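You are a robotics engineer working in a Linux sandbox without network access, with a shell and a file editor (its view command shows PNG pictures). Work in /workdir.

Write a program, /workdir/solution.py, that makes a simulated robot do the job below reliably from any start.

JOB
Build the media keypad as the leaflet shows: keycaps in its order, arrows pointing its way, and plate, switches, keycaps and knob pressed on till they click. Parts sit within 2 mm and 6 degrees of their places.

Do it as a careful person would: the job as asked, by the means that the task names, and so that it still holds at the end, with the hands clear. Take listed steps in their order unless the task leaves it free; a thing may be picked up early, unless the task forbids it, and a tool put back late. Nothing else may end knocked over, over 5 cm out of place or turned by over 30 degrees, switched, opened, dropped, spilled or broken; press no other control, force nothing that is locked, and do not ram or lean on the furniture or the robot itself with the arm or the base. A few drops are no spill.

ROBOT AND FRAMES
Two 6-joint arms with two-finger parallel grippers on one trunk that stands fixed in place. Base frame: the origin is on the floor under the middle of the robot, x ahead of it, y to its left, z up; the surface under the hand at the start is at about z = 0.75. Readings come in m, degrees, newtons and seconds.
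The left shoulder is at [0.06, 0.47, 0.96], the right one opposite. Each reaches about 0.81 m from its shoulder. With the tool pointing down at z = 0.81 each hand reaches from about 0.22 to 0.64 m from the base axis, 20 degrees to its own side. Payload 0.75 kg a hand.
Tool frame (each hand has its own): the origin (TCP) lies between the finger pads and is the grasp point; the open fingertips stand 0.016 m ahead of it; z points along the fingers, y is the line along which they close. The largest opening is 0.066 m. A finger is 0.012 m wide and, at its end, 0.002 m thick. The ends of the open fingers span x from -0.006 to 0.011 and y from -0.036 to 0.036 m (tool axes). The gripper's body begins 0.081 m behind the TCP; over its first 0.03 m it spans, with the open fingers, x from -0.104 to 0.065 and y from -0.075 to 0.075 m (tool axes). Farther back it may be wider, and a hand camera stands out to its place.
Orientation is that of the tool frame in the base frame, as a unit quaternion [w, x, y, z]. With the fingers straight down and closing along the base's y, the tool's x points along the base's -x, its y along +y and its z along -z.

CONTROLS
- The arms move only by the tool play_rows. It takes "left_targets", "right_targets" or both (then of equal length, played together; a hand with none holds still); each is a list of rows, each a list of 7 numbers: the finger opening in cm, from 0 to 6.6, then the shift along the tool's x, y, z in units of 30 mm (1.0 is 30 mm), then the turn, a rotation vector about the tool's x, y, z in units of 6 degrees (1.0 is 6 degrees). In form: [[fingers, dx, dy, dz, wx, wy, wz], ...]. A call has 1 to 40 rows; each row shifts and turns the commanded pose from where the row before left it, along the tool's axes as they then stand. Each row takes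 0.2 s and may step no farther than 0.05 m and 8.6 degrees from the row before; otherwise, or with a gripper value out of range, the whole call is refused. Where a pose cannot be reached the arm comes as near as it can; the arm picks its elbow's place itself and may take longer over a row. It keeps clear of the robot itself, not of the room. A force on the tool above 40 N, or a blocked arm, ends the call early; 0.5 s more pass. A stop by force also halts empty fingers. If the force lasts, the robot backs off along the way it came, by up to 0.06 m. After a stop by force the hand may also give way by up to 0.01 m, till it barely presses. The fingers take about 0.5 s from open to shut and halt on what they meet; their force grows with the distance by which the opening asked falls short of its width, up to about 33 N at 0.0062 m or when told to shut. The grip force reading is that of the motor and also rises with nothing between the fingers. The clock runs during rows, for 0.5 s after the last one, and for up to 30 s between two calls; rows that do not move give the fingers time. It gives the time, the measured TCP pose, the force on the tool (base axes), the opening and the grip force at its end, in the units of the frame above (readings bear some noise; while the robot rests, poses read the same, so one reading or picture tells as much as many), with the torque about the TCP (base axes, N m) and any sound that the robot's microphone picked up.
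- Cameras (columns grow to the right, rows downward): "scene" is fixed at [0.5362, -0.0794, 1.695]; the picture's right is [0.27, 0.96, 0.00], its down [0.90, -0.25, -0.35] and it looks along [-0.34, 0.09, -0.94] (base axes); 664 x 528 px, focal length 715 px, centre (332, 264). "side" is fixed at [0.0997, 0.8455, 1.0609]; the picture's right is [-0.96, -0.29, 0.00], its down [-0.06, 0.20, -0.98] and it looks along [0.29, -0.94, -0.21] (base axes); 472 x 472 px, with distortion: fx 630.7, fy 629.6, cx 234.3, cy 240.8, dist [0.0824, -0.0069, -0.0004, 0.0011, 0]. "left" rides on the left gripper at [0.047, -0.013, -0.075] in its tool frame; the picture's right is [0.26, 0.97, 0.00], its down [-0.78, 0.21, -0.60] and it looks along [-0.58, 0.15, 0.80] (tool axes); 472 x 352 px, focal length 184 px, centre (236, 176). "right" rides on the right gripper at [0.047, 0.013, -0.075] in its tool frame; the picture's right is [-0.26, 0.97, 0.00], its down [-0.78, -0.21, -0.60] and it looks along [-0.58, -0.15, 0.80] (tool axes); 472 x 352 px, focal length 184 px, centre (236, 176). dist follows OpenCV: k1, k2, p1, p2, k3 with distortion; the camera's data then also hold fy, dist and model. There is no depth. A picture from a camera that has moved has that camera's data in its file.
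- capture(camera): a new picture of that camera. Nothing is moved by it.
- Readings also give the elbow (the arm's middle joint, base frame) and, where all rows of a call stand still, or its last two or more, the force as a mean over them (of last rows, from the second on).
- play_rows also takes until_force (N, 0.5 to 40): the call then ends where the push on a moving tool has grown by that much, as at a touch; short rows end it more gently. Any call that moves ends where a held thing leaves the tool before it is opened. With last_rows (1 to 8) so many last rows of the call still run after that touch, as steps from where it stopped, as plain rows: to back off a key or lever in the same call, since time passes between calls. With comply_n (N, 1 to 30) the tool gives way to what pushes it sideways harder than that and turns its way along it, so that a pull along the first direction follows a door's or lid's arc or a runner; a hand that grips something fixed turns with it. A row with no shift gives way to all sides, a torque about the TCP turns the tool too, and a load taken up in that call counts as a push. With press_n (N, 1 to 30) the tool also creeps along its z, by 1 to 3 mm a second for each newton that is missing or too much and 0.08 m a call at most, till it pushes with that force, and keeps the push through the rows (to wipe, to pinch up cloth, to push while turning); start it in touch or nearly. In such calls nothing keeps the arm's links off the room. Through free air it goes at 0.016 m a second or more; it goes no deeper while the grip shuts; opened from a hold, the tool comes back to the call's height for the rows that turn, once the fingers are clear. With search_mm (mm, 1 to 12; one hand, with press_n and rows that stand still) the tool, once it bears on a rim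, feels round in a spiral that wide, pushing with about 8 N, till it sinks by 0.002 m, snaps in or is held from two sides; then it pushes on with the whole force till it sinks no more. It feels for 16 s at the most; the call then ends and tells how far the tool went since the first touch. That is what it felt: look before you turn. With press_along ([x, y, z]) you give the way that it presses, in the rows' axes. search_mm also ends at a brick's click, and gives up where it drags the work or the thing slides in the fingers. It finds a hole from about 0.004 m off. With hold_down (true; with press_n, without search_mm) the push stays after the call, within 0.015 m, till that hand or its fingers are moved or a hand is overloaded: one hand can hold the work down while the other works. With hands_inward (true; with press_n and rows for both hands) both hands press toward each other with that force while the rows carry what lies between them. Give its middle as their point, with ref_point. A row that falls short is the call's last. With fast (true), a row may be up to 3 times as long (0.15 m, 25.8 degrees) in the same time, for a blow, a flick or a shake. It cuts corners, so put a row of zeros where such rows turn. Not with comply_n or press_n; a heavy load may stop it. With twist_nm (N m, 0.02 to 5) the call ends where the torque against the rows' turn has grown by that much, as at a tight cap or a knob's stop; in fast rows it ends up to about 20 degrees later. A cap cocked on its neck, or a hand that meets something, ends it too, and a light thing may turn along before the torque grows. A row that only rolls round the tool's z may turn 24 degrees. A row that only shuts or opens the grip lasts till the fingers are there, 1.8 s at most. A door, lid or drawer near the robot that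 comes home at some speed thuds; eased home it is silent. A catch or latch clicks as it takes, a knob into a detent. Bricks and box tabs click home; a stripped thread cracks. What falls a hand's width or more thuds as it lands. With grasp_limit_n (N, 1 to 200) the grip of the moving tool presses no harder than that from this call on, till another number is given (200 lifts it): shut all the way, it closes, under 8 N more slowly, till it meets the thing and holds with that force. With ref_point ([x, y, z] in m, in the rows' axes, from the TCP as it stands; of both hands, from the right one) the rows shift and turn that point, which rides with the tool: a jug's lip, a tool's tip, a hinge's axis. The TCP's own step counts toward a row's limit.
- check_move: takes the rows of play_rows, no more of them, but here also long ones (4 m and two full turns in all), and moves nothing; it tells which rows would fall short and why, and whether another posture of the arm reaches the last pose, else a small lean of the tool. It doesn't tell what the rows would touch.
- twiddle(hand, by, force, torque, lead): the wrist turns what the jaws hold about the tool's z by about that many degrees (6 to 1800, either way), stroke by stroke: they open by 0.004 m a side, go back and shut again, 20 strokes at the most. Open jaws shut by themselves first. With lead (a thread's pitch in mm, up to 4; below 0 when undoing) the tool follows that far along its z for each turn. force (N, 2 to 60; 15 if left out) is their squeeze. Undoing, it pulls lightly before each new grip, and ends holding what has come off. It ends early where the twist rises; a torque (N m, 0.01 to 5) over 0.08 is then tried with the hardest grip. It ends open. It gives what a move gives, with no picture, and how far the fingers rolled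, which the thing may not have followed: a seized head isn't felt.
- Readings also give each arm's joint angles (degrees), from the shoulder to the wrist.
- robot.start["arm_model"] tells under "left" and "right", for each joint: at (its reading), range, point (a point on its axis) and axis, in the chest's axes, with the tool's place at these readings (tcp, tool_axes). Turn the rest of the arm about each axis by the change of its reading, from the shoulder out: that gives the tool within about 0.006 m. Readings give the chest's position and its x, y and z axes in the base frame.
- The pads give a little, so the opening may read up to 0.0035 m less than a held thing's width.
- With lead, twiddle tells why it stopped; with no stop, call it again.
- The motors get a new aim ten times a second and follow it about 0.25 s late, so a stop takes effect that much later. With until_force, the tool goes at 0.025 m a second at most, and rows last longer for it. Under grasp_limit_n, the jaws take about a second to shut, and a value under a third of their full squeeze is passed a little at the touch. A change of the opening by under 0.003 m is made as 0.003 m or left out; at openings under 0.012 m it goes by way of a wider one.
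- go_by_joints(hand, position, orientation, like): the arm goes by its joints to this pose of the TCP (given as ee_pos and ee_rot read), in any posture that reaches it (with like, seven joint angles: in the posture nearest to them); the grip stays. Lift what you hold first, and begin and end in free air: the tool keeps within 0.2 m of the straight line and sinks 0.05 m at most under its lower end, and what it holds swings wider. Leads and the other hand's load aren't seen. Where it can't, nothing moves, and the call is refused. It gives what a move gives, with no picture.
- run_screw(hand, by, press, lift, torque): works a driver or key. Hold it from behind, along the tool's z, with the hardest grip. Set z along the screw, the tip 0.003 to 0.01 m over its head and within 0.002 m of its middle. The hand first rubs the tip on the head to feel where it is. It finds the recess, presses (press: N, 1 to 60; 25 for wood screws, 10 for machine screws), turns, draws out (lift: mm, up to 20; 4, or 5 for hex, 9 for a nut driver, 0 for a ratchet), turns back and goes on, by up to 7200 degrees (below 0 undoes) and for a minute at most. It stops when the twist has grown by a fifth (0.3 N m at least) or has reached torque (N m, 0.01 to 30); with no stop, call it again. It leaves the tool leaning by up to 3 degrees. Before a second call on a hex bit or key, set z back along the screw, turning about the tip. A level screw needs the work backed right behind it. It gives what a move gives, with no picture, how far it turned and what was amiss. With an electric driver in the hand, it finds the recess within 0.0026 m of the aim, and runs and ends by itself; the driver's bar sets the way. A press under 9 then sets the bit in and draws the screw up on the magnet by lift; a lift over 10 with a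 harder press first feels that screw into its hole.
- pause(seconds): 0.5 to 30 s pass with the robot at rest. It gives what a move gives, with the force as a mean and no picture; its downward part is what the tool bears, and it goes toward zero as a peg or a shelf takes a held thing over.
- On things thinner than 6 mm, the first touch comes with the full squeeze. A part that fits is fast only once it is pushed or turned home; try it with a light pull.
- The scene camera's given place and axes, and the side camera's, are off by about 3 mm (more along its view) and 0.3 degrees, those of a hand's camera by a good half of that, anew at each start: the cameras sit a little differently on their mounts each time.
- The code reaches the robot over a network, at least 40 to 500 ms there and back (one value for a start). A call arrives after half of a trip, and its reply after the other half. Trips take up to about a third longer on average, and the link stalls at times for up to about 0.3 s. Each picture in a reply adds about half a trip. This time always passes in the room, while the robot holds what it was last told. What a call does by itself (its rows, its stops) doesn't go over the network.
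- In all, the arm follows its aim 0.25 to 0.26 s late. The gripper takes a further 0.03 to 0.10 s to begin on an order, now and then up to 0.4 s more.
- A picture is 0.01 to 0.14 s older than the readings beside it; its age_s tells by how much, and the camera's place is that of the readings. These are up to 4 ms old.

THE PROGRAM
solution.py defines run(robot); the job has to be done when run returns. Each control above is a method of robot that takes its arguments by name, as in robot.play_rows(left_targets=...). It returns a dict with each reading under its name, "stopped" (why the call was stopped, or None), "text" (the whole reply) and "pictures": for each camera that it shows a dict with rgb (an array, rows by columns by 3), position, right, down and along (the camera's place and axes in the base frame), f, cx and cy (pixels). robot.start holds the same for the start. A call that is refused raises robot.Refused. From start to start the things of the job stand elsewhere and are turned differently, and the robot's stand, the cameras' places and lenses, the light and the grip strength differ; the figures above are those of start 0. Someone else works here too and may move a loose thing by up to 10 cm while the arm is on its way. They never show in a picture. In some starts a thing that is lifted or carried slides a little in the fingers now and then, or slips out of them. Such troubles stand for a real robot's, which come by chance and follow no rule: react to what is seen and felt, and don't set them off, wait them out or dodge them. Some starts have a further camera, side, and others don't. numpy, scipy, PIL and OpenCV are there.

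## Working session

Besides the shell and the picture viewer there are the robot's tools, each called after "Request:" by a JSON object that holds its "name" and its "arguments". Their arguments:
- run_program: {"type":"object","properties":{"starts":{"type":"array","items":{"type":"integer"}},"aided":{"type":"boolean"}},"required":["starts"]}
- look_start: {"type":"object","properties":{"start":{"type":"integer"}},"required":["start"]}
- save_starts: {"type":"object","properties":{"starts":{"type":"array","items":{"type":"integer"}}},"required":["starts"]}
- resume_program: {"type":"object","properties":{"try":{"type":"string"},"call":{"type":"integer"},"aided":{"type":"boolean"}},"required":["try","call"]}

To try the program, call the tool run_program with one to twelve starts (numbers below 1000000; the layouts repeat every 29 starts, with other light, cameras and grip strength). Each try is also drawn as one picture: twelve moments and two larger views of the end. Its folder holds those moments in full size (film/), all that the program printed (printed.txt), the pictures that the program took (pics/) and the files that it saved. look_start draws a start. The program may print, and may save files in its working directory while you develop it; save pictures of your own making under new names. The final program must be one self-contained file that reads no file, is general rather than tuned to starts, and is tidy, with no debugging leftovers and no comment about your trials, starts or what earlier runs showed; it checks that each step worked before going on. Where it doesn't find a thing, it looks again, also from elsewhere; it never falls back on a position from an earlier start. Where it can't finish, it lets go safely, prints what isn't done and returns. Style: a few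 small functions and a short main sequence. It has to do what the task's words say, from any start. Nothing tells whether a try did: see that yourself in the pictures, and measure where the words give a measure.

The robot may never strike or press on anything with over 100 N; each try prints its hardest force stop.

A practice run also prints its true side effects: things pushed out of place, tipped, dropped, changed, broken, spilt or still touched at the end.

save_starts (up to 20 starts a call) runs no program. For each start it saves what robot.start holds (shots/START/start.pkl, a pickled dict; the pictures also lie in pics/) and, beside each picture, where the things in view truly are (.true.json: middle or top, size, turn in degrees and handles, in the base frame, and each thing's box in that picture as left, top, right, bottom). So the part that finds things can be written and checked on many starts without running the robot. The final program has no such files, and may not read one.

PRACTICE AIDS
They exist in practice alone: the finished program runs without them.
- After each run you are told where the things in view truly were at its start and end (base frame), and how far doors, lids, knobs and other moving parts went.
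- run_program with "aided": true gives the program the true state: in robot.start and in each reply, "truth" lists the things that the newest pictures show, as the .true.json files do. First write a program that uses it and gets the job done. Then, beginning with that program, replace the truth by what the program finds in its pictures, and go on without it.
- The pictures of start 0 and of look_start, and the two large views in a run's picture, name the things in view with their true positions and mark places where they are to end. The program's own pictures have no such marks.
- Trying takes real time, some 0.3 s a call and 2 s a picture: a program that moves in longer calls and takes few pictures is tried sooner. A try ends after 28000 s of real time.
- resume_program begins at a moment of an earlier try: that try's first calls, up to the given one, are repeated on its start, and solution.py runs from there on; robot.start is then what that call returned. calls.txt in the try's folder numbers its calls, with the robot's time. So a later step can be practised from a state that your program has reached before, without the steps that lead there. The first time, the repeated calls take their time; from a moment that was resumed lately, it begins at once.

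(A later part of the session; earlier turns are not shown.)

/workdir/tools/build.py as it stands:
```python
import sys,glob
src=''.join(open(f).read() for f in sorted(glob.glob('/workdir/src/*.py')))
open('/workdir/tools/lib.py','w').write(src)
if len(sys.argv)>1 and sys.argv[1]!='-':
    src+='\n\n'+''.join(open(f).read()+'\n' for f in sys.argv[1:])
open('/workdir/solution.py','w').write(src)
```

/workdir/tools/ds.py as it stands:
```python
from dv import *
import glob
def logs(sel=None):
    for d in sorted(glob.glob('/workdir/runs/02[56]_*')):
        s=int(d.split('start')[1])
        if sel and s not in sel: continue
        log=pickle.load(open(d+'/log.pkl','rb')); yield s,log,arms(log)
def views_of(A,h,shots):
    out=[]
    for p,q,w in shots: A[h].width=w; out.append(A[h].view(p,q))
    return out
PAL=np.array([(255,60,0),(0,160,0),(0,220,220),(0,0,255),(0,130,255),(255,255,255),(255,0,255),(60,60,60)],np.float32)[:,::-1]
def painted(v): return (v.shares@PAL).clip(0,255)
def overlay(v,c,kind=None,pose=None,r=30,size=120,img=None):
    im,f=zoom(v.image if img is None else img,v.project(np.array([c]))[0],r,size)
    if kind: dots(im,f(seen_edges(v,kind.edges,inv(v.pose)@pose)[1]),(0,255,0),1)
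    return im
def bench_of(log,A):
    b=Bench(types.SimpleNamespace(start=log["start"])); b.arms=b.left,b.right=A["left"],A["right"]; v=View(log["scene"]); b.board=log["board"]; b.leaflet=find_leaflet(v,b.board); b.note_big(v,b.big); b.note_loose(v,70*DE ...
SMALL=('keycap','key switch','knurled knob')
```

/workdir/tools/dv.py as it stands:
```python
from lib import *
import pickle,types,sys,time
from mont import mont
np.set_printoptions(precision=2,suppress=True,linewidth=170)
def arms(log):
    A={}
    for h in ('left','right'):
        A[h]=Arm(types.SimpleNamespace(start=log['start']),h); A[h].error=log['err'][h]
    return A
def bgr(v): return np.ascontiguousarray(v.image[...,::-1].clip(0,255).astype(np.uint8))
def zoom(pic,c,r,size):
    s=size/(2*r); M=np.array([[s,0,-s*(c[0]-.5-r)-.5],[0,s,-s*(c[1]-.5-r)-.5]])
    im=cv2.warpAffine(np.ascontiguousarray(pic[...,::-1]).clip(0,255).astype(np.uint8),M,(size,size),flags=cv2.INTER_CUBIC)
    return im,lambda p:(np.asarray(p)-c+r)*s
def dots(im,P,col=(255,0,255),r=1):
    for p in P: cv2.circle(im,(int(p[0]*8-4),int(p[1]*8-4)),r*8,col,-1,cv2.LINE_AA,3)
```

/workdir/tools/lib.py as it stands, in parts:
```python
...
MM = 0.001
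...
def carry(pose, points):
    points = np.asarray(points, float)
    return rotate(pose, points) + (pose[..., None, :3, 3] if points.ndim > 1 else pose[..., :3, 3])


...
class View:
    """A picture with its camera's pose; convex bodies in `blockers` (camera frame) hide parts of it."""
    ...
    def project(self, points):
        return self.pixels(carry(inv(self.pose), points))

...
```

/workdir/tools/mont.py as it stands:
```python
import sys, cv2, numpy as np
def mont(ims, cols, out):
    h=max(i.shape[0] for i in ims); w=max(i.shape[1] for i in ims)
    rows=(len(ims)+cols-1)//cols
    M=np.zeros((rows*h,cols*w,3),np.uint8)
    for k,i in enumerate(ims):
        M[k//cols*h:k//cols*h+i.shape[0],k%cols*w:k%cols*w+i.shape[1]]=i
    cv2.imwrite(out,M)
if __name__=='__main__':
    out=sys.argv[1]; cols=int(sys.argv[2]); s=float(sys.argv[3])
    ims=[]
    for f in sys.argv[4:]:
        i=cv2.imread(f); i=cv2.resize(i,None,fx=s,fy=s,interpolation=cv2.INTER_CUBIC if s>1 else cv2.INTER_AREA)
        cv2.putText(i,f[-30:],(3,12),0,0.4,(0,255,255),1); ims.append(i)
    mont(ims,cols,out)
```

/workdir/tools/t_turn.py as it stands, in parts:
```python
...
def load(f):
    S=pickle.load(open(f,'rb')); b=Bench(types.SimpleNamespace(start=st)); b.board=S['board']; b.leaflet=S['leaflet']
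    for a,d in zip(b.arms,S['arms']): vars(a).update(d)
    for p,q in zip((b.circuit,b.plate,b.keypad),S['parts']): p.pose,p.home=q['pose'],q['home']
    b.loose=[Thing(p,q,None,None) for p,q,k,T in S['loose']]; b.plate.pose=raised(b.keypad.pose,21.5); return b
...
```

```bash
cd /workdir; cat src/f_bench.py src/k_handle.py
```

```text
# ---------------------------------------------------------------- finding the board and calibrating

def top_view(view, image, frame, half, pixel):
    """The plane z = 0 of `frame` as seen from above, and the frame's x, y of each of its pixels."""
    grid = np.stack(np.meshgrid(*[np.arange(-h, h, pixel) for h in half]), -1)
    pixels = view.project(carry(frame, np.insert(grid, 2, 0, axis=-1).reshape(-1, 3))).reshape(grid.shape)
    return sample(image * view.open, pixels), grid


def find_board(view):
    """The pose of the project board: its x runs to the robot's right, its y away from the robot."""
    found, (red, green, _) = [], np.moveaxis(view.image, -1, 0)
    for yaw in np.arange(-110, -69, 2) * DEG:
        frame = flat(0.4, 0.1, MAT_Z, yaw)
        mint, grid = top_view(view, np.clip((green - red) / (green + 40), -0.2, 0.2), frame, (0.65, 0.4), 3 * MM)
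        pattern = np.pad(np.pad(np.zeros((55, 182), np.float32), 6, constant_values=1), 6, constant_values=-0.9)
        _, best, _, (column, row) = cv2.minMaxLoc(cv2.filter2D(mint, -1, pattern, borderType=cv2.BORDER_CONSTANT))
        found.append((best, frame @ shift([*grid[row, column], 0])))
    guess = max(found, key=lambda item: item[0])[1]
    place = lambda x: [inv(view.pose) @ guess @ flat(x[0], x[1], 0, x[2])]
    x, _ = align([(view, MAT_EDGES)], place, [0.01, 0.01, 2 * DEG], (6, 4, 2))
    x, quality = align([(view, MAT_EDGES), (view, RACK_EDGES)], lambda x: place(x) * 2, [0.01, 0.01, 2 * DEG], (2, 1.5), x)
    return guess @ flat(x[0], x[1], 0, x[2]), quality


def find_leaflet(view, board):
    """The pose of the middle of the leaflet's foot, at the height of the mat."""
    x, y = np.array([(x, 0) for x in range(-200, 201, 5)] + [(x, y) for x in (-210, 210) for y in range(5, 60, 3)]).T
    border = np.c_[x, y * np.sin(LEAFLET_LEAN), y * np.cos(LEAFLET_LEAN) - 11] * MM
    inward = np.where((y > 0)[:, None], -np.sign(x)[:, None] * X, Y) * 2 * MM
    dx, dy, yaw = np.mgrid[-24:25:3, -12:13, -4:4.1:0.5].reshape(3, -1)
    poses = board @ shift(np.c_[dx, dy + 132, 0 * dx] * MM) @ about(Z, yaw * DEG)
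    bluish = np.log((view.image[..., 2] + 5) / (view.image[..., 0] + 5))
    step = sample(bluish, view.project(carry(poses, border + inward))) - sample(bluish, view.project(carry(poses, border - inward)))
    return poses[np.argmax(step.clip(-0.3, 0.3).sum(1) - np.hypot(dx, 3 * dy) / 30)]


def spot_long_part(view, paint, board, edges, height, roll):
    """Poses at which the picture shows something like these edges beside this paint, this high over the mat and so far rolled."""
    level = np.median(edges[:, 2])
    frame, pixel, flat_edges = raised(board, height) @ shift(level * Z), 1.5 * MM, edges[abs(edges[:, 2] - level) < 6 * MM]
    (paint, grid), *tops = [top_view(view, image, frame, (0.39, 0.17), pixel) for image in (paint, *np.moveaxis(view.image, -1, 0))]
    slopes = np.array([np.gradient(np.log(top + 20)) for top, _ in tops])
    lines = ((slopes[:, 1] + 1j * slopes[:, 0]) ** 2).sum(0)
    lines *= np.minimum(0.3 + 2 * cv2.blur(paint, (7, 7)), 1) / (abs(lines) + 0.03)
    lines = [cv2.GaussianBlur(half.copy(), (0, 0), 0.7) for half in (lines.real, lines.imag)]
    sight = (inv(frame) @ view.pose)[:3, 2]
    flatten = np.array([1, 1j, -(sight[0] + 1j * sight[1]) / min(sight[2], -0.5)])
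    spins, scores = about(Z, np.arange(0, 360, 2) * DEG) @ about(X, roll) @ shift(-level * Z), []
    for spin in spins:
        cells = np.round(carry(spin, flat_edges[:, :3]) @ flatten / pixel) + 80 + 80j
        pattern = np.zeros((161, 161), complex)
        np.add.at(pattern, (cells.imag.astype(int), cells.real.astype(int)), -(rotate(spin, flat_edges[:, 3:6]) @ flatten) ** 2)
        scores.append(sum(cv2.filter2D(image, -1, half, borderType=cv2.BORDER_CONSTANT)
                          for image, half in zip(lines, (pattern.real, pattern.imag))))
    best, spin = np.max(scores, 0), np.argmax(scores, 0)
    guesses = [frame @ shift([*grid[peak], 0]) @ spins[spin[peak]] for peak in sorted(peaks(best, 2, 0), key=lambda peak: -best[peak])[:30]]
    return [guess @ half_turn for guess in guesses for half_turn in HALF_TURNS]


def peaks(image, radius, least):
    return list(zip(*np.nonzero((image >= cv2.dilate(image, np.ones((2 * radius + 1,) * 2))) & (image > least))))


def fit_errors(arm, shots, board, marks):
    """Finds the arm's errors from hand-camera pictures of its fingertips, the board and `marks` (edges, rough pose)."""
    views, joints = [arm.view(*shot) for shot in shots], np.array([q for _, q in shots])
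    fingers = View(dict(shots[0][0], rgb=np.percentile([picture["rgb"] for picture, _ in shots], 80, axis=0)))
    marks = [(MAT_EDGES, board), (RACK_EDGES, board)] + marks
    spread = np.r_[ERROR_SPREAD, [0] * 6, [3 * MM, 3 * MM, DEG] * (len(marks) - 2)]
    sights = [(fingers, FINGER_EDGES)] + [(view, edges) for edges, _ in marks for view in views]

    def place(x):
        cameras = inv(arm.true_pose(joints, x[:15]) @ arm.true_mount(x[:15]))
        poses = [pose @ flat(dx, dy, 0, yaw) for (_, pose), (dx, dy, yaw) in zip(marks, x[15:].reshape(-1, 3))]
        return np.concatenate([[inv(arm.true_mount(x[:15]))]] + [cameras @ pose for pose in poses])

    x = np.zeros(len(spread))
    for count, reaches in ((1, (12, 9, 6, 4, 2)), (1 + len(views), (35, 30, 25, 18, 12, 8, 5)),
                           (len(sights), (10, 7, 5, 4, 3, 2, 2, 1.5))):
        x, quality = align(sights[:count], place, spread + 1e-9, reaches, x)
    return x[:15], quality


# ---------------------------------------------------------------- looking at small parts and moving them

def look_at(bench, arm, point, distance, earlier=()):
    """A view of the point with the fingers this far from it, from another side than the earlier views."""
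    relief = bench.relief()
    yaw, lean = np.mgrid[0:360:15, -40:41:20].reshape(2, -1) * DEG
    poses = np.concatenate([pointing_down(point, yaw, lean) @ shift(np.array([x, 0, -distance]) * MM) for x in (-8, -45)])
    sights = unit((poses @ arm.true_mount())[:, :3, 3] - point)
    cost = abs(arm.joints_for(poses) - arm.joints).max(1) + 100 * ~arm.reaches(poses) + np.repeat([0, 4], len(yaw))
    cost -= relief.room(carry(raised(poses, -10), hand_points(45 * MM)))
    cost += 8 * np.maximum(0, np.arccos(sights[:, 2]) - (45 if earlier else 25) * DEG)
    for view in earlier:
        cost += 8 * np.maximum(0, 35 * DEG - np.arccos(np.clip(sights @ unit(view.pose[:3, 3] - point), -1, 1)))
    arm.grip = 45 * MM
    travel(arm, poses[np.argmin(cost)], relief)
    return arm.look()


def inspect(bench, thing):
    """Finds out what the thing is and how it lies, or strikes it from the list."""
    left, right = [gap(thing.point, arm.shoulder) for arm in bench.arms]
    arm = bench.use(bench.left if left < max(0.58, right) else bench.right)
    floors = [bench.board] + [raised(bench.board, 6.2)] * bench.over_rack(thing.point)
    views = [bench.note_loose(look_at(bench, arm, thing.point, 50), thing.point)]
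    while thing in bench.loose and len(views) < 4:
        views.append(bench.note_loose(look_at(bench, arm, thing.point, 50, views), thing.point))
        found = [reading for floor in floors for reading in readings(views, floor, thing.point, [thing.kind] if thing.kind else KINDS)]
        for kind in {kind for _, kind, _ in found if PROPPED in kind.rests}:
            found += propped_readings(views, bench.board, thing.point, kind)
        score, kind, pose = max(found, key=lambda reading: reading[0], default=(0, None, None))
        if score < 0.3:
            break
        rivals = [rival for rival, other, lie in found
                  if other is not kind or lie[:3, 2] @ pose[:3, 2] < 0.95 or abs(lie[2, 3] - pose[2, 3]) > 4 * MM]
        if len(views) == 4 or score > max(rivals, default=0) + 0.1:
            thing.kind, thing.pose, thing.point = kind, pose, centre(kind, pose)
            return
    bench.loose = [other for other in bench.loose if other is not thing]


def overviews(bench, arms):
    """Pictures of the whole table, each searched for loose parts: the scene camera's, then those of these hands."""
    yield bench.survey()
    for arm in arms:
        for x, y in itertools.product((-230, -100, 30) if arm is bench.left else (290, 160), (-55, 55)):
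            yield bench.note_loose(look_at(bench, bench.use(arm), carry(bench.board, np.array([x, y, 0]) * MM), 100))


def find(bench, kind, count=1):
    """A loose part of this kind whose pose is known. It looks on till it has seen `count` of them."""
    for _ in itertools.chain([None], overviews(bench, bench.arms)):
        for _ in range(20):
            known, unknown = [[thing for thing in bench.loose if thing.kind is wanted] for wanted in (kind, None)]
            if len(known) >= count and known[-1].pose is not None:
                return known[-1]
            if len(known) >= count:
                inspect(bench, known[-1])
            elif unknown:               # glare can hide a colour, so it may be any of them
                inspect(bench, max(unknown, key=lambda thing: resemblance(kind, thing.paints)))
    raise Missing(f"a {kind.name} is missing")


def measure_held(arm, view):
    """Brings the pose of the held small part up to date from this picture, and checks which way its mark points."""
    arm.check_hold()
    kind, guess, fits = arm.part, arm.pose @ arm.held, []
    frame = moved_to(arm.pose, centre(kind, guess))
    for swings, spread, doubt in (([0], (1.5, 0.7, 1, 2, 4, 2), 0), ([-20, 0, 20], (3, 1, 2, 3, 6, 3), 0.05)):
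        for swing, (turned, alias) in itertools.product(swings, enumerate(kind.aliases)):
            pose, quality = locate(view, kind.edges, frame @ about(Y, swing * DEG) @ inv(frame) @ guess @ alias, spread, frame)
            fits.append((quality - doubt - 0.04 * bool(turned), pose))
        score, pose = max(fits, key=lambda fit: fit[0])
        if score > 0.3:
            break
    arm.held = inv(arm.pose) @ pose


def reach_for(bench, arm, thing, grasp, width):
    """Puts the open fingers around the part; gives the part's pose as it was seen last."""
    arm.grip = width + 10 * MM
    travel(bench.use(arm), backed(thing.pose @ grasp, APPROACH), bench.relief())
    view = bench.note_loose(arm.look(), thing.point)
    pose, quality = locate(view, thing.kind.edges, thing.pose, (2.5, 2.5, 0.2, 1, 1, 3), shift(thing.point))
    if quality < 0.15 or thing not in bench.loose:
        raise Trouble(f"the {thing.kind.name} is no longer where it was")
    arm.grip, goal = width, pose @ grasp
    arm.shunned.append(goal)
    arm.slide(backed(goal, 15), 5 * MM)
    arm.settle(backed(goal, 12), goal[:3, 2], MM)
    arm.slide(goal, 3 * MM)
    if np.linalg.norm((goal - arm.pose)[:3, 3]) > 1.2 * MM:
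        arm.play([arm.aim + np.clip(arm.joints_for(goal) - arm.joints, -0.5 * DEG, 0.5 * DEG)])
    bench.loose.remove(thing)
    return pose


def pick_up(bench, arm, thing, grasp):
    kind = thing.kind
    arm.take(kind, reach_for(bench, arm, thing, grasp, opening(kind)), kind.width, kind.middle * MM * Z)
    arm.slide(raised(backed(arm.pose, 10), 20))
    measure_held(arm, arm.look())


def set_down(bench, arm):
    """Sets the held part down on a free spot, turned as far toward upright as the hand can; gives it as a loose thing."""
    kind, held, relief = arm.part, arm.held, bench.relief()
    slant = np.arctan2(held[0, 2], -held[2, 2]) / DEG
    tool = Regrasps(bench, kind, relief).best_placing(bench.arms.index(arm), slant)
    pose = grounded(kind, shift(tool[:3, 3] - centre(kind, tool @ held)) @ tool @ held, MAT_Z)
    goal = pose @ inv(held)
    travel(arm, raised(backed(goal, 12), 12), relief)
    arm.slide(backed(goal, 10))
    arm.settle(backed(goal, 6), goal[:3, 2], MM)
    arm.check_hold()
    arm.slide(backed(goal, -1), 2 * MM)
    arm.release()
    bench.loose.append(Thing(centre(kind, pose), None, kind))
    arm.slide(backed(goal, APPROACH))
    return bench.loose[-1]


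def move_into_the_open(bench, thing, arm, grasp, width):
    """Carries a hemmed-in part to a free spot as it lies."""
    pose = reach_for(bench, arm, thing, grasp, width)
    arm.set_grip(0)
    level = flat(*centre(thing.kind, pose), np.arctan2(-arm.pose[0, 1], arm.pose[1, 1]))
    width, corners = max(arm.width / MM, 9), carry(inv(level) @ pose, thing.kind.corners)
    arm.take(replace(thing.kind, width=width, middle=0, rests=(0,), corners=corners), level, width, corners.mean(0))
    arm.slide(raised(backed(arm.pose, 10), 20))
    set_down(bench, arm).kind = thing.kind


def make_room(bench, thing, worth):
    """Moves the part, or else a neighbour, into the open if that takes less effort than `worth`; tells whether it did."""
    near = sorted(bench.loose, key=lambda other: gap(other.point, thing.point))
    for other in [other for other in near if gap(other.point, thing.point) < 45 * MM]:
        if other.pose is None:
            inspect(bench, other)
        if other not in bench.loose:
            return True
        arm, grasp, cost, width = choose_any_grasp(bench, other)
        if cost < worth:
            move_into_the_open(bench, other, arm, grasp, width)
            return True
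    return False


def fetch(bench, kind, seat):
    """Gets a part of this kind upright into the left hand; gives the tool's pose that would seat it."""
    for moves in range(12):
        thing = find(bench, kind)
        arm, grasp, cost = choose_grasp(bench, thing, bench.keypad.pose @ seat, 3 * moves)
        if cost > 18 + 3 * moves and make_room(bench, thing, cost - 6):
            continue
        if cost == np.inf:
            raise Missing(f"no hand can get at the {kind.name}")
        pick_up(bench, arm, thing, grasp)
        if arm is bench.left and carry(inv(arm.held), FINGERTIP)[2] / MM > kind.hold - 3.5:
            tools = [tool for tool in seated_tools(bench, seat) if strain(arm, tool) < np.inf]
            if tools:
                return min(tools, key=lambda tool: strain(arm, tool))
        set_down(bench, arm)
    raise Trouble(f"the {kind.name} would not come upright")
```

```bash
cd /workdir/tools; cat t_leaf.py; python3 build.py - >/dev/null; timeout 500 python3 t_leaf.py 2>&1 | grep -E "start45[0-3]|start44"
```

```text
from dv import *
import glob,os
for d in sorted(glob.glob('/workdir/runs/0[678]*')):
    c=sorted(glob.glob(d+'/ck*.pkl'))
    if not c or not os.path.exists(d+'/pics.pkl'): continue
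    S=pickle.load(open(c[0],'rb')); L=S['leaflet']; s=int(d.split('start')[1])
    e=(L[:2,3]/MM-[17.5,10]+25)%50-25
    if abs(e[0])>4 or abs(e[1])>8 or s==451 or abs(yaw_of(L)/DEG+90)>1.5: print(d[14:],s%29,(L[:3,3]/MM).round(),round(yaw_of(L)/DEG,1),e.round())
081_start440 5 [623. 109. 761.] -90.3 [ 5. -1.]
081_start441 6 [473.  62. 761.] -89.5 [6. 2.]
082_start442 7 [574.  58. 761.] -89.8 [ 7. -2.]
082_start443 8 [477. 163. 761.] -90.7 [9. 3.]
082_start445 10 [477. 210. 761.] -90.0 [9. 0.]
082_start446 11 [474. 111. 761.] -90.4 [7. 1.]
082_start448 13 [524.  62. 761.] -90.4 [6. 2.]
082_start449 14 [481. 205. 761.] -90.3 [14. -5.]
082_start450 15 [530. 215. 761.] -89.8 [13.  5.]
082_start451 16 [463. 172. 761.] -90.8 [-5. 12.]
082_start452 17 [522.  58. 761.] -89.9 [ 5. -2.]
082_start453 18 [483. 164. 761.] -89.9 [16.  4.]
```

```bash
cd /workdir/tools; cat dv.py | head -60; ls ../runs/082_start451 | head -30; cat t_sur.py | head -40
```

```text
from lib import *
import pickle,types,sys,time
from mont import mont
np.set_printoptions(precision=2,suppress=True,linewidth=170)
def arms(log):
    A={}
    for h in ('left','right'):
        A[h]=Arm(types.SimpleNamespace(start=log['start']),h); A[h].error=log['err'][h]
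    return A
def bgr(v): return np.ascontiguousarray(v.image[...,::-1].clip(0,255).astype(np.uint8))
def zoom(pic,c,r,size):
    s=size/(2*r); M=np.array([[s,0,-s*(c[0]-.5-r)-.5],[0,s,-s*(c[1]-.5-r)-.5]])
    im=cv2.warpAffine(np.ascontiguousarray(pic[...,::-1]).clip(0,255).astype(np.uint8),M,(size,size),flags=cv2.INTER_CUBIC)
    return im,lambda p:(np.asarray(p)-c+r)*s
def dots(im,P,col=(255,0,255),r=1):
    for p in P: cv2.circle(im,(int(p[0]*8-4),int(p[1]*8-4)),r*8,col,-1,cv2.LINE_AA,3)
calls.txt
ck121.pkl
ck168.pkl
ck1972.pkl
ck210.pkl
ck259.pkl
ck50.pkl
ck76.pkl
film
film.png
out.txt
pics
pics.pkl
printed.txt
solution.py
from ds import *
for s,log,A in logs():
    t0=time.time(); b=bench_of(log,A); T=[t for t in log['things'] if t['name'] in SMALL]; C=carry(log['fix'],[t['centre'] for t in T])
    big=[]
    for k,n in (('case','case'),('circuit board','circuit'),('plate','plate')):
        t=[t for t in log['things'] if n in t['name']][0]; d=inv(log['fix']@flat(*t['centre'][:2],0,t['yaw']*DEG))@b.big[k]; big+=['%.1f/%d'%(np.hypot(*d[:2,3])/MM,wrap(yaw_of(d),np.pi*(1+(k!='case')))/DEG)]
    D=gap(C[:,None],np.array([o.point for o in b.loose]))/MM
    print(s,'%.1f'%(time.time()-t0),*big,len(b.loose),D.min(1).round(0),[(carry(inv(b.board),o.point)/MM).round() for o,d in zip(b.loose,D.min(0)) if d>8])
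    for h,t,shots,n in log['close']:
        if s==34 and h=='right': continue
        for v in views_of(A,h,shots)[:1]:
            old=list(b.loose); b.note_loose(b.sort_out(v))
            for o in b.loose:
                if o not in old: print('    +',(carry(inv(b.board),o.point)/MM).round(),'%d'%(gap(C,o.point).min()/MM),PAINTS[np.argmax(o.paints)],end='')
            for o in old:
                if o not in b.loose: print('    -',(carry(inv(b.board),o.point)/MM).round(),'%d'%(gap(C,o.point).min()/MM),end='')
    print()
```

```bash
cd /workdir; cat src/a_base.py src/c_view.py src/e_room.py
```

```text
"""Builds the media keypad: circuit board, plate, five switches, five keycaps and the knob, in the leaflet's order.

The scene camera finds the board and the parts roughly. Each arm is then calibrated against the board, and the hand
cameras measure every part before it is taken, in the fingers, and over its seat. Parts that lie the wrong way up are
set down and taken anew till they stand upright. The left hand fits each part and pushes till it clicks.

Poses are 4x4 matrices in m and radians; sizes given as bare numbers are in mm.
"""
import itertools
from contextlib import suppress
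from dataclasses import dataclass, replace

import cv2
import numpy as np
from scipy.spatial.transform import Rotation

cv2.setNumThreads(1)

MM = 0.001
DEG = np.pi / 180
X, Y, Z = np.eye(3)
MAT_Z = 0.761
TABLE_Z = 0.750


class Trouble(Exception):
    """A step did not work."""


class Stopped(Trouble):
    """The robot ended a move early."""


class Declined(Trouble):
    """The robot did not begin a move."""


class Missing(Trouble):
    """A part is nowhere on the table where a hand could take it."""


# ---------------------------------------------------------------- geometry

def unit(v):
    return v / (np.linalg.norm(v, axis=-1, keepdims=True) + 1e-12)


def turn(vector):
    """The 4x4 rotation (or a stack of them) for a rotation vector."""
    vector = np.asarray(vector, float)
    pose = np.tile(np.eye(4), vector.shape[:-1] + (1, 1))
    pose[..., :3, :3] = Rotation.from_rotvec(vector.reshape(-1, 3)).as_matrix().reshape(vector.shape + (3,))
    return pose


def shift(vector):
    vector = np.asarray(vector, float)
    pose = np.tile(np.eye(4), vector.shape[:-1] + (1, 1))
    pose[..., :3, 3] = vector
    return pose


def about(axis, angle):
    return turn(np.multiply.outer(angle, axis))


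QUARTER_TURNS = about(Z, np.arange(4) * np.pi / 2)
HALF_TURNS = QUARTER_TURNS[::2]


def flat(x, y, z, yaw):
    return shift([x, y, z]) @ about(Z, yaw)


def nudge(six):
    return shift(six[:3]) @ turn(six[3:])


def moved_to(pose, point):
    pose = np.array(pose)
    pose[..., :3, 3] = point
    return pose


def raised(pose, height):
    return shift(height * MM * Z) @ pose


def backed(pose, distance):
    return pose @ shift(-distance * MM * Z)


inv = np.linalg.inv


def rotate(pose, vectors):
    return vectors @ np.swapaxes(pose[..., :3, :3], -1, -2)


def carry(pose, points):
    points = np.asarray(points, float)
    return rotate(pose, points) + (pose[..., None, :3, 3] if points.ndim > 1 else pose[..., :3, 3])


def rotation_vector(pose):
    return Rotation.from_matrix(pose[..., :3, :3]).as_rotvec()


def yaw_of(pose):
    return np.arctan2(pose[1, 0], pose[0, 0])


def tilt_of(pose):
    return np.arccos(np.clip(pose[..., 2, 2], -1, 1))


def wrap(angle, period=2 * np.pi):
    return (angle + period / 2) % period - period / 2


def gap(a, b):
    """Distance in the plane of the table."""
    return np.linalg.norm(np.asarray(a)[..., :2] - np.asarray(b)[..., :2], axis=-1)


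def pointing_down(point, yaw, lean=0.0):
    """A tool pose; it leans about the line along which the fingers close."""
    return shift(point) @ about(Z, yaw) @ about(Y, np.pi + np.asarray(lean))


# ---------------------------------------------------------------- pictures

def camera_pose(picture):
    axes = np.array([picture["right"], picture["down"], picture["along"]]).T
    return shift(picture["position"]) @ turn(Rotation.from_matrix(axes).as_rotvec())


class View:
    """A picture with its camera's pose; convex bodies in `blockers` (camera frame) hide parts of it."""

    def __init__(self, picture, pose=None, blockers=()):
        self.pose = camera_pose(picture) if pose is None else pose
        self.focal, self.centre = picture["f"], np.array([picture["cx"], picture["cy"]])
        self.image = cv2.GaussianBlur(picture["rgb"].astype(np.float32), (0, 0), 0.6)
        self.open = np.zeros(self.image.shape[:2], np.float32)
        self.open[3:-3, 3:-3] = 1
        self.changed = None                 # where it differs from an earlier picture of the same camera
        for corners in blockers:
            self.hide(corners)

    def hide(self, corners):
        hull = cv2.convexHull(self.pixels(corners).clip(-9000, 9000).astype(np.int32))
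        cv2.fillConvexPoly(self.open, hull, 0)
        cv2.polylines(self.open, [hull], True, 0, 3)

    def covered_by(self, corners):
        """A mask of the pixels that the convex body with these corners (base frame) covers."""
        return cv2.fillConvexPoly(0 * self.open, cv2.convexHull(self.project(corners).clip(-9000, 9000).astype(np.int32)), 1)

    def pixels(self, points):
        return self.centre + self.focal * points[..., :2] / np.maximum(points[..., 2:], 4 * MM)

    def project(self, points):
        return self.pixels(carry(inv(self.pose), points))

    def hits(self, pixels, z):
        """Where the rays through these pixels meet the level z."""
        rays = rotate(self.pose, np.insert((pixels - self.centre) / self.focal, 2, 1, axis=-1))
        return self.pose[:3, 3] + rays * (z - self.pose[2, 3]) / np.minimum(rays[..., 2:], -0.01)


def sample(image, pixels):
    grid = pixels.reshape(-1, pixels.shape[-2], 2).astype(np.float32) - 0.5
    parts = [cv2.remap(image, grid[i:i + 30000], None, cv2.INTER_LINEAR) for i in range(0, len(grid), 30000)]
    return np.concatenate(parts).reshape(pixels.shape[:-1] + image.shape[2:])


def contrast(change, tints):
    """How strongly a change of colour speaks for an edge; for a tinted edge only the change along its tint counts."""
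    return np.where(tints.any(-1), np.maximum((change * tints).sum(-1), 0), np.linalg.norm(change, axis=-1))


def seen_edges(view, edges, placed):
    """The edge points that face the camera and are not hidden, with their pixels, normals and tints."""
    points = carry(placed, edges[:, :3])
    one, other = [(rotate(placed, edges[:, i:i + 3]) * unit(points)).sum(1) < -0.02 for i in (6, 9)]
    pixels = view.pixels(points)
    along = unit(view.pixels(points + 0.1 * MM * rotate(placed, edges[:, 3:6])) - pixels)
    keep = np.where(edges[:, 12] > 0, one ^ other, one | other) & (sample(view.open, pixels) > 0.99)
    keep = np.flatnonzero(keep)[np.unique(pixels[keep] // 2.5 @ [1, 1000], return_index=True)[1]]
    return edges[keep, :3], pixels[keep], along[keep] @ [[0, 1], [-1, 0]], edges[keep, 13:].astype(np.float32)


def clearness(change, level):
    return np.tanh(5 * change / (level.mean(-1) + 20))


def nearest_edges(view, pixels, normals, tints, reach):
    """How far along each normal the picture has an edge, and how clear (0 to 1) that edge is."""
    steps = np.arange(-reach - 1, reach + 1.01, 0.5)
    line = pixels[:, None] + steps[:, None] * normals[:, None]
    side = 0.7 * (normals @ [[0, 1], [-1, 0]])[:, None]
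    profile = (sample(view.image, line + side) + sample(view.image, line - side)) / 2
    slope = contrast(profile[:, 2:] - profile[:, :-2], tints[:, None])
    steps = steps[2:-2]
    before, here, after = slope[:, :-2], slope[:, 1:-1], slope[:, 2:]
    clear = clearness(here, profile[:, 2:-2]) * (here >= np.maximum(before, after))
    clear *= sample(view.open, line[:, 2:-2]) > 0.5
    best = np.arange(len(pixels)), np.argmax(clear * np.exp(-1.2 * (steps / reach) ** 2), 1)
    bend = np.minimum(before[best] - 2 * here[best] + after[best], -1e-6)
    return steps[best[1]] + np.clip((before[best] - after[best]) / bend, -1, 1) / 4, clear[best] ** 2


def align(sights, place, spread, reaches, start=None):
    """Finds the numbers x (near zero, within about `spread`) that lay model edges on picture edges.

    `sights` lists (view, edges); place(x) gives each one's model-to-camera transform.
    Returns x and the share of the visible edge points that found their edge.
    """
    spread = np.asarray(spread, float)
    x = np.zeros(len(spread)) if start is None else np.array(start)
    for reach in reaches:
        placed = np.array([place(x + step) for step in np.vstack([0 * x, np.diag(spread) * 1e-4])])
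        rows = [np.zeros((0, len(x) + 2))]
        for i, (view, edges) in enumerate(sights):
            points, pixels, normals, tints = seen_edges(view, edges, placed[0, i])
            if len(points):
                slopes = ((view.pixels(carry(placed[1:, i], points)) - pixels) * normals).sum(2).T / 1e-4
                rows.append(np.column_stack([slopes, *nearest_edges(view, pixels, normals, tints, reach)]))
        rows = np.vstack(rows)
        slopes, offsets, clear, change = rows[:, :-2], rows[:, -2], rows[:, -1], 0 * x
        for _ in range(5):
            miss = offsets - slopes @ change
            weighted = slopes.T * clear / (1 + (miss / (0.25 * reach + 0.2)) ** 2) ** 2 / (0.25 * reach + 0.2) ** 2
            change = np.linalg.solve(weighted @ slopes + np.eye(len(x)), weighted @ offsets - x / spread)
        x = x + change * spread
    return x, (clear * np.exp(-(miss / 0.8) ** 2)).sum() / (len(miss) + 10)


def refine(views, edges, guess, spread, reaches=(8, 6, 4, 3, 2, 1.5), frame=None):
    """The pose near `guess` at which the edges fit the pictures; `spread` is in mm and degrees along `frame`."""
    frame = guess if frame is None else frame
    nudged = lambda x: frame @ nudge(x) @ inv(frame) @ guess
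    x, quality = align([(view, edges) for view in views], lambda x: [inv(view.pose) @ nudged(x) for view in views],
                       np.multiply(spread, [MM, MM, MM, DEG, DEG, DEG]), reaches)
    return nudged(x), quality


def locate(view, edges, guess, spread, frame=None):
    """Like `refine`, but from several starts along the frame's x and y, so that no edge is taken for its neighbour."""
    frame = guess if frame is None else frame
    steps = np.stack(np.meshgrid(*[np.arange(-2.5, 2.51, 0.5 / size) * size for size in spread[:2]], [0]), -1)[:, :, 0]
    poses = frame @ shift(steps * MM) @ inv(frame) @ guess
    points, _, normals, tints = seen_edges(view, edges, inv(view.pose) @ guess)
    if len(points) < 10:
        return guess, 0
    pixels = view.project(carry(poses, points))
    one, other = sample(view.image, pixels + 0.8 * normals), sample(view.image, pixels - 0.8 * normals)
    scores = (clearness(contrast(one - other, tints), (one + other) / 2) ** 2).mean(-1).astype(np.float32)
    starts = [poses[peak] for peak in sorted(peaks(scores, 2, 0), key=lambda peak: -scores[peak])[:4]]
    fits = [refine([view], edges, start, spread, (3, 2, 1.5), frame) for start in starts]
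    fits.append(refine([view], edges, guess, spread, (6, 4, 3, 2, 1.5), frame))
    way = lambda pose: (inv(frame) @ pose @ inv(guess) @ frame)[:2, 3] / MM / spread[:2]
    return max(fits, key=lambda fit: fit[1] - 0.01 * (way(fit[0]) ** 2).sum())


# ---------------------------------------------------------------- keeping clear of things

MARGINS = np.array([-2, 0, 1, 2, 3, 5, 8, 12])
LEAFLET_LEAN = 27 * DEG
DETOURS = [(0, 0, 0), (15, 0, 0), (35, 0, 0), (35, 40, 40), (70, 20, 20), (70, 90, 90), (70, 90, 0), (70, 0, 90),
           (120, 60, 60), (120, 150, 150), (120, 150, 0), (120, 0, 150)]        # up, and toward the shoulder at either end


def along_outline(outline, spacing):
    return np.vstack([np.linspace(a, b, int(np.linalg.norm(b - a) / spacing) + 1, endpoint=False)
                      for a, b in zip(outline, np.roll(outline, -1, 0))])


def hand_points(width):
    """Points all over a hand whose fingers stand `width` apart; those of its body lie a little outside it."""
    layers = []
    for z in (16, 12, 8, 4, 0, -7, -14, -22, -31, -40, -60):
        back, front, thick = [np.interp(z, (-40, -20, 16), sizes) for sizes in ((-22, -14, -1.5), (31, 16, 8.5), (31, 18, 2))]
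        layers += [(oblong(front - back, thick, (front + back) / 2, side * (width / MM + thick) / 2), z, 9 - z / 2)
                   for side in (-1, 1)]
    for outline, levels in ((oblong(58, 158), (-77, -102)), (oblong(28, 56, 55), (-66, -92)),
                            (oblong(60, 70, -78), (-91, -138, -168)), (disc(100, corners=12), (-130, -170, -220))):
        layers += [(outline, z, 16) for z in levels]
    return np.vstack([at_height(along_outline(outline, max(spacing, 5)), z) for outline, z, spacing in layers])


class Relief:
    """How high things stand around the board, with their outlines widened by each of MARGINS (mm)."""

    ORIGIN = np.array([450, 600])

    def __init__(self, board, leaflet, blocks):
        self.to_board = inv(board)
        x, y = np.meshgrid(np.arange(-450, 600) * MM, np.arange(-600, 400) * MM)
        (ax, ay, _, a), (bx, by, _, b) = (inv(leaflet) @ board)[:2]
        behind, beside = bx * x + by * y + b, abs(ax * x + ay * y + a)
        height = (TABLE_Z + (beside < 0.215) * np.clip(behind / np.tan(LEAFLET_LEAN), 0, 0.27)).astype(np.float32)
        for pose, outline, top in blocks:
            cover = np.zeros(height.shape, np.uint8)
            cv2.fillConvexPoly(cover, self.cells(carry(pose, at_height(outline, 0))), 1)
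            np.maximum(height, pose[2, 3] + top * MM, out=height, where=cover > 0)
        self.heights = {margin: (cv2.dilate if margin > 0 else cv2.erode)(height, cv2.getStructuringElement(
            cv2.MORPH_ELLIPSE if margin < 5 else cv2.MORPH_RECT, (2 * abs(margin) + 1,) * 2)) for margin in MARGINS}

    def cells(self, points):
        return (carry(self.to_board, points)[..., :2] / MM + self.ORIGIN + 0.5).astype(np.int32)

    def tops(self, points, margins):
        column, row = np.moveaxis(self.cells(points).clip(0, [1049, 999]), -1, 0)
        return [self.heights[margin].take(row * 1050 + column) for margin in margins]

    def room(self, points):
        """The widest margin that each set of points keeps, or -9 where it runs into something."""
        return np.r_[-9, MARGINS][sum((points[..., 2] > top).all(-1) for top in self.tops(points, MARGINS))]


def travel(arm, goal, relief):
    """Takes the hand and what it holds to the goal, as low as is safe."""
    points, routes = hand_points(arm.grip), []
    if arm.part:
        points = np.vstack([hand_points(arm.width), carry(arm.held, arm.part.corners)])
    for rise, *pulls in DETOURS:
        lifted = [shift(rise * MM * Z + pull * MM * unit(arm.shoulder - pose[:3, 3])) @ pose
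                  for pose, pull in zip((arm.pose, goal), pulls)]
        stops = np.clip([arm.joints, *arm.joints_for(np.array(lifted + [goal]))], LOWEST, HIGHEST)
        path = np.vstack([np.linspace(a, b, count) for a, b, count in zip(stops, stops[1:], (5, 30, 5))])
        rooms = [relief.room(carry(arm.true_pose(path), points) - sag * MM * Z) for sag in (2, 12)]
        routes.append((np.sum((12 - np.array(rooms)) ** 2 * [[4], [1]]) + rise + max(pulls), rise, stops))
    _, rise, stops = min(routes, key=lambda route: route[0])
    arm.play(arm.aim_for(stops[1 if rise else 3:]))
    arm.swing(stops[-1])                # rows add up small errors, and this clears them
```

```bash
cd /workdir/tools; ls ../runs/082_start451/pics | head -5; ls ../shots | wc -l; ls ../shots | head -100 | tr '\n' ' '; cat t_edge4.py | head -30; cat scenes.py; cat ../src/h_parts.py | head -70
```

```text
000_left.json
000_left.png
000_right.json
000_right.png
000_scene.json
120
0 1 10 11 12 13 14 15 16 17 18 19 2 20 200 201 202 203 204 205 206 207 208 209 21 210 211 212 213 214 215 216 217 218 219 22 220 221 222 223 224 225 226 227 228 229 23 230 231 232 233 234 235 236 237 238 239 24 240 241 242 243 244 245 246 247 248 249 25 250 251 252 253 254 255 256 257 258 259 26 260 261 262 263 264 265 266 267 268 269 27 270 271 272 273 274 275 276 277 278 import sys,importlib,glob,pickle,numpy as np
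L=importlib.import_module(sys.argv[1]); globals().update({k:v for k,v in vars(L).items() if not k.startswith('__')})
np.set_printoptions(precision=2,suppress=True,linewidth=170)
for d in sorted(glob.glob('/workdir/runs/072_*'))[int(sys.argv[2])::2]:
    S=pickle.load(open(glob.glob(d+'/ck*.pkl')[0],'rb')); P=pickle.load(open(d+'/pics.pkl','rb')); sets,n=pickle.load(open(d+'/sets.pkl','rb'))
    b=Bench.__new__(Bench); b.board,b.leaflet=S['board'],S['leaflet']; parts=b.circuit,b.plate,b.keypad=[Big(**x) for x in S['parts']]; b.big=list(parts); b.arms=[]
    def view(i):
        tag,pic,C,T,w,*_=P[i]; return View(pic,C,[] if T is None else [carry(inv(C)@T,finger_corners(s,w)) for s in (-1,1)])
    truth=np.array([[.205,.303],[.209,-.053]]); b.loose=[]; seen=''; 
    for i in range(n,len(P)):
        b.note_loose(view(i),steepest=(70 if i==n else 42)*DEG)
        if i==n: first=list(b.loose); seen+=' scene:'+''.join('YN'[int(min([gap(t.point,p) for t in b.loose])>.013)] for p in truth)
    edge=[t for t in b.loose if carry(inv(b.leaflet),t.point)[1]<-.25]
    seen+=' all:'+''.join('YN'[int(min([gap(t.point,p) for t in b.loose])>.013)] for p in truth)+' false %d'%sum(min(gap(t.point,truth))>.013 for t in edge)
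    out=[]
    for k,(p,idx) in enumerate(sets):
        real=min(gap(p,truth))<.01
        near=[t for t in b.loose if gap(t.point,p)<.013]; point=near[0].point if near and real else p+[.003,0,0]
        V=[]; res='none'
        if not real and len(sys.argv)>3: continue
        for i in idx:
            b.loose,keep=[],b.loose; V.append(b.note_loose(view(i),point)); b.loose=keep
            if len(V)<2: continue
            found=readings(V,b.board,point,KINDS); score,kind,pose=max(found,key=lambda r:r[0],default=(0,None,None))
            if score<.3: res='-%.2f'%score; break
            rivals=[r for r,o,lie in found if o is not kind or lie[:3,2]@pose[:3,2]<.95 or abs(lie[2,3]-pose[2,3])>4*MM]
            if len(V)==4 or score>max(rivals,default=0)+.1: res='%s%d %.2f/%.2f v%d Y%d'%(kind.name[:2],tilt_of(pose)/DEG,score,max(rivals,default=0),len(V),yaw_of(pose)/DEG); break
        out.append(res)
    print(d[-3:],seen,'|',' | '.join(out),flush=True)
import glob,json,re,numpy as np
from PIL import Image
def scenes():
    out={}
    for f in sorted(glob.glob('/workdir/runs/*/pics/00[2-5]_scene.png')):
        n=int(re.search(r'start(\d+)',f)[1]); j=json.load(open(f[:-3]+'json')); out[n]=(f,j)
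    return out
def load(f,j): return dict(j,rgb=np.array(Image.open(f).convert('RGB')))
if __name__=='__main__':
    S=scenes(); print(sorted(S)); print(list(S.values())[0])
# ---------------------------------------------------------------- recognising small parts

def to_segment(points, a, b):
    """The squared distance from the segment between a and b."""
    x, y, (dx, dy) = points[..., 0] - a[0], points[..., 1] - a[1], b - a
    share = np.clip((x * dx + y * dy) / (dx * dx + dy * dy + 1e-9), 0, 1)
    return (x - share * dx) ** 2 + (y - share * dy) ** 2


def find_paints(view, board):
    """Notes for each pixel how likely it shows each of PAINTS, and any thing at all. The mat sets the white balance."""
    level = np.log(view.image + 5)
    hue = level[..., ::2] - level[..., 1:2]
    spots = view.project(carry(board, at_height(np.mgrid[-285:286:5, -95:96:5].reshape(2, -1).T, 0)))
    on_mat = sample(hue, spots)[(sample(view.open, spots) > 0.99) & (sample(view.image, spots).max(1) < 245)]
    mat = MINT
    for spread in (0.15, 0.08, 0.04):
        weights = np.exp(-((on_mat - mat) ** 2).sum(1) / spread ** 2 / 2)
        mat = (weights @ on_mat + 1e-3 * MINT) / (weights.sum() + 1e-3)
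    hue -= (mat - MINT).astype(np.float32)
    depth = np.linalg.norm(hue, axis=2)
    misfit = [to_segment(hue, 0.55 * np.float32(full), 4 * np.float32(full)) / (0.04 + 0.14 * depth) ** 2 for full in HUES.values()]
    misfit += [(depth / 0.065) ** 2, np.minimum(to_segment(hue, MINT, WOOD), to_segment(hue, WOOD, PLYWOOD)) / 0.05 ** 2]
    *hues, grey, ground = np.exp(-np.minimum(misfit, 50) / 2).astype(np.float32)
    light = level.mean(2)
    light -= cv2.blur(light * ground, (45, 45)) / (cv2.blur(ground, (45, 45)) + 1e-9)
    pale, dark, lit = 1 / (1 + np.exp([-5 * (light + 0.8), 6 * (light + 0.5), -8 * (light + 0.65)]))
    scale = view.open / (sum(hues) + grey + ground + 0.03)
    view.shares = np.dstack([*hues, grey * pale, grey * dark + ground * (1 - lit), ground * lit]) * scale[..., None]
    view.cover = (sum(hues) + grey) * scale


def likeness(view, skin, poses):
    """For each pose, the area (mm²) on which the picture shows the part's paints rather than the ground."""
    placed = (inv(view.pose) @ poses).astype(np.float32)
    facing = np.maximum(-np.einsum("ni,nij->nj", unit(placed[:, :3, 3]), placed[:, :3, :3]) @ skin[:, 3:6].T, 0)
    rows, columns, count = view.shares.shape
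    column, row = np.moveaxis(view.pixels(carry(placed, skin[:, :3])).astype(np.int32), -1, 0)
    cell = (row.clip(0, rows - 1) * columns + column.clip(0, columns - 1)) * count
    return (facing * (view.shares.take(cell + skin[:, 6].astype(int)) - view.shares.take(cell + count - 1))).sum(1)


def off_board(board, points):
    """How far (mm) the points lie outside the board's outline."""
    return (abs(carry(inv(board), points)[..., :2]) / MM - [295, 105]).max(-1)


def floor_under(board, points):
    return board[2, 3] - (off_board(board, points) > 2) * (MAT_Z - TABLE_Z)


def grounded(kind, poses, floor):
    """These poses, raised or lowered till the part stands on the floor."""
    return shift(np.multiply.outer(floor - carry(poses, kind.corners)[..., 2].min(-1), Z)) @ poses


def lying(kind, board, rest, guesses):
    """Poses of a part that rests at this tilt, for rows of x, y, yaw and lean about x and y."""
    points = guesses[:, :3] * [1, 1, 0]
    poses = turn(guesses[:, [3, 4, 2]] * [1, 1, 0]) @ about(Z, guesses[:, 2]) @ about(Y, rest * DEG)
    poses[:, :3, 3] = points - poses[:, :3, 2] * kind.middle * MM
    return grounded(kind, poses, floor_under(board, points))


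def search(views, board, point, kind, rest, leaning, random):
    """The likeliest pose near the point for a part that lies at this tilt, or leans from there."""
    skin = kind.skin[::5] * [1, 1, 1, 5, 5, 5, 1]
    spread = np.array([5 * MM, 5 * MM, 2, 0.45 * leaning, 0.45 * leaning])
    best = np.array([[*point[:2], 0, 0, 0]])
    for count, keep in ((600, 24), (300, 12), (200, 8), (150, 5), (100, 1)):
```

```bash
cd /workdir/tools; cat > t_front.py <<'EOF'
from dv import *
import glob,json
from PIL import Image
ims=[]
for n in sys.argv[1:]:
    d=glob.glob('/workdir/runs/'+n)[0]
    S=pickle.load(open(sorted(glob.glob(d+'/ck*.pkl'))[0],'rb')); P=pickle.load(open(d+'/pics.pkl','rb'))
    tag,pic,C,*_=P[0]; v=View(pic); L=S['leaflet']
    im=cv2.resize(np.ascontiguousarray(pic['rgb'][...,::-1]),None,fx=1.5,fy=1.5,interpolation=cv2.INTER_CUBIC)
    pts=[(x,-267) for x in range(-400,358,20)]+[(358,y) for y in range(-267,100,20)]
    dots(im,1.5*v.project(carry(L,np.array([(x,y,-11) for x,y in pts])*MM)))
    ims.append(im)
cv2.imwrite('/workdir/tmp/a.png',np.hstack(ims))
EOF
python3 t_front.py 082_start451 082_start443
```

```text
(no output)
```

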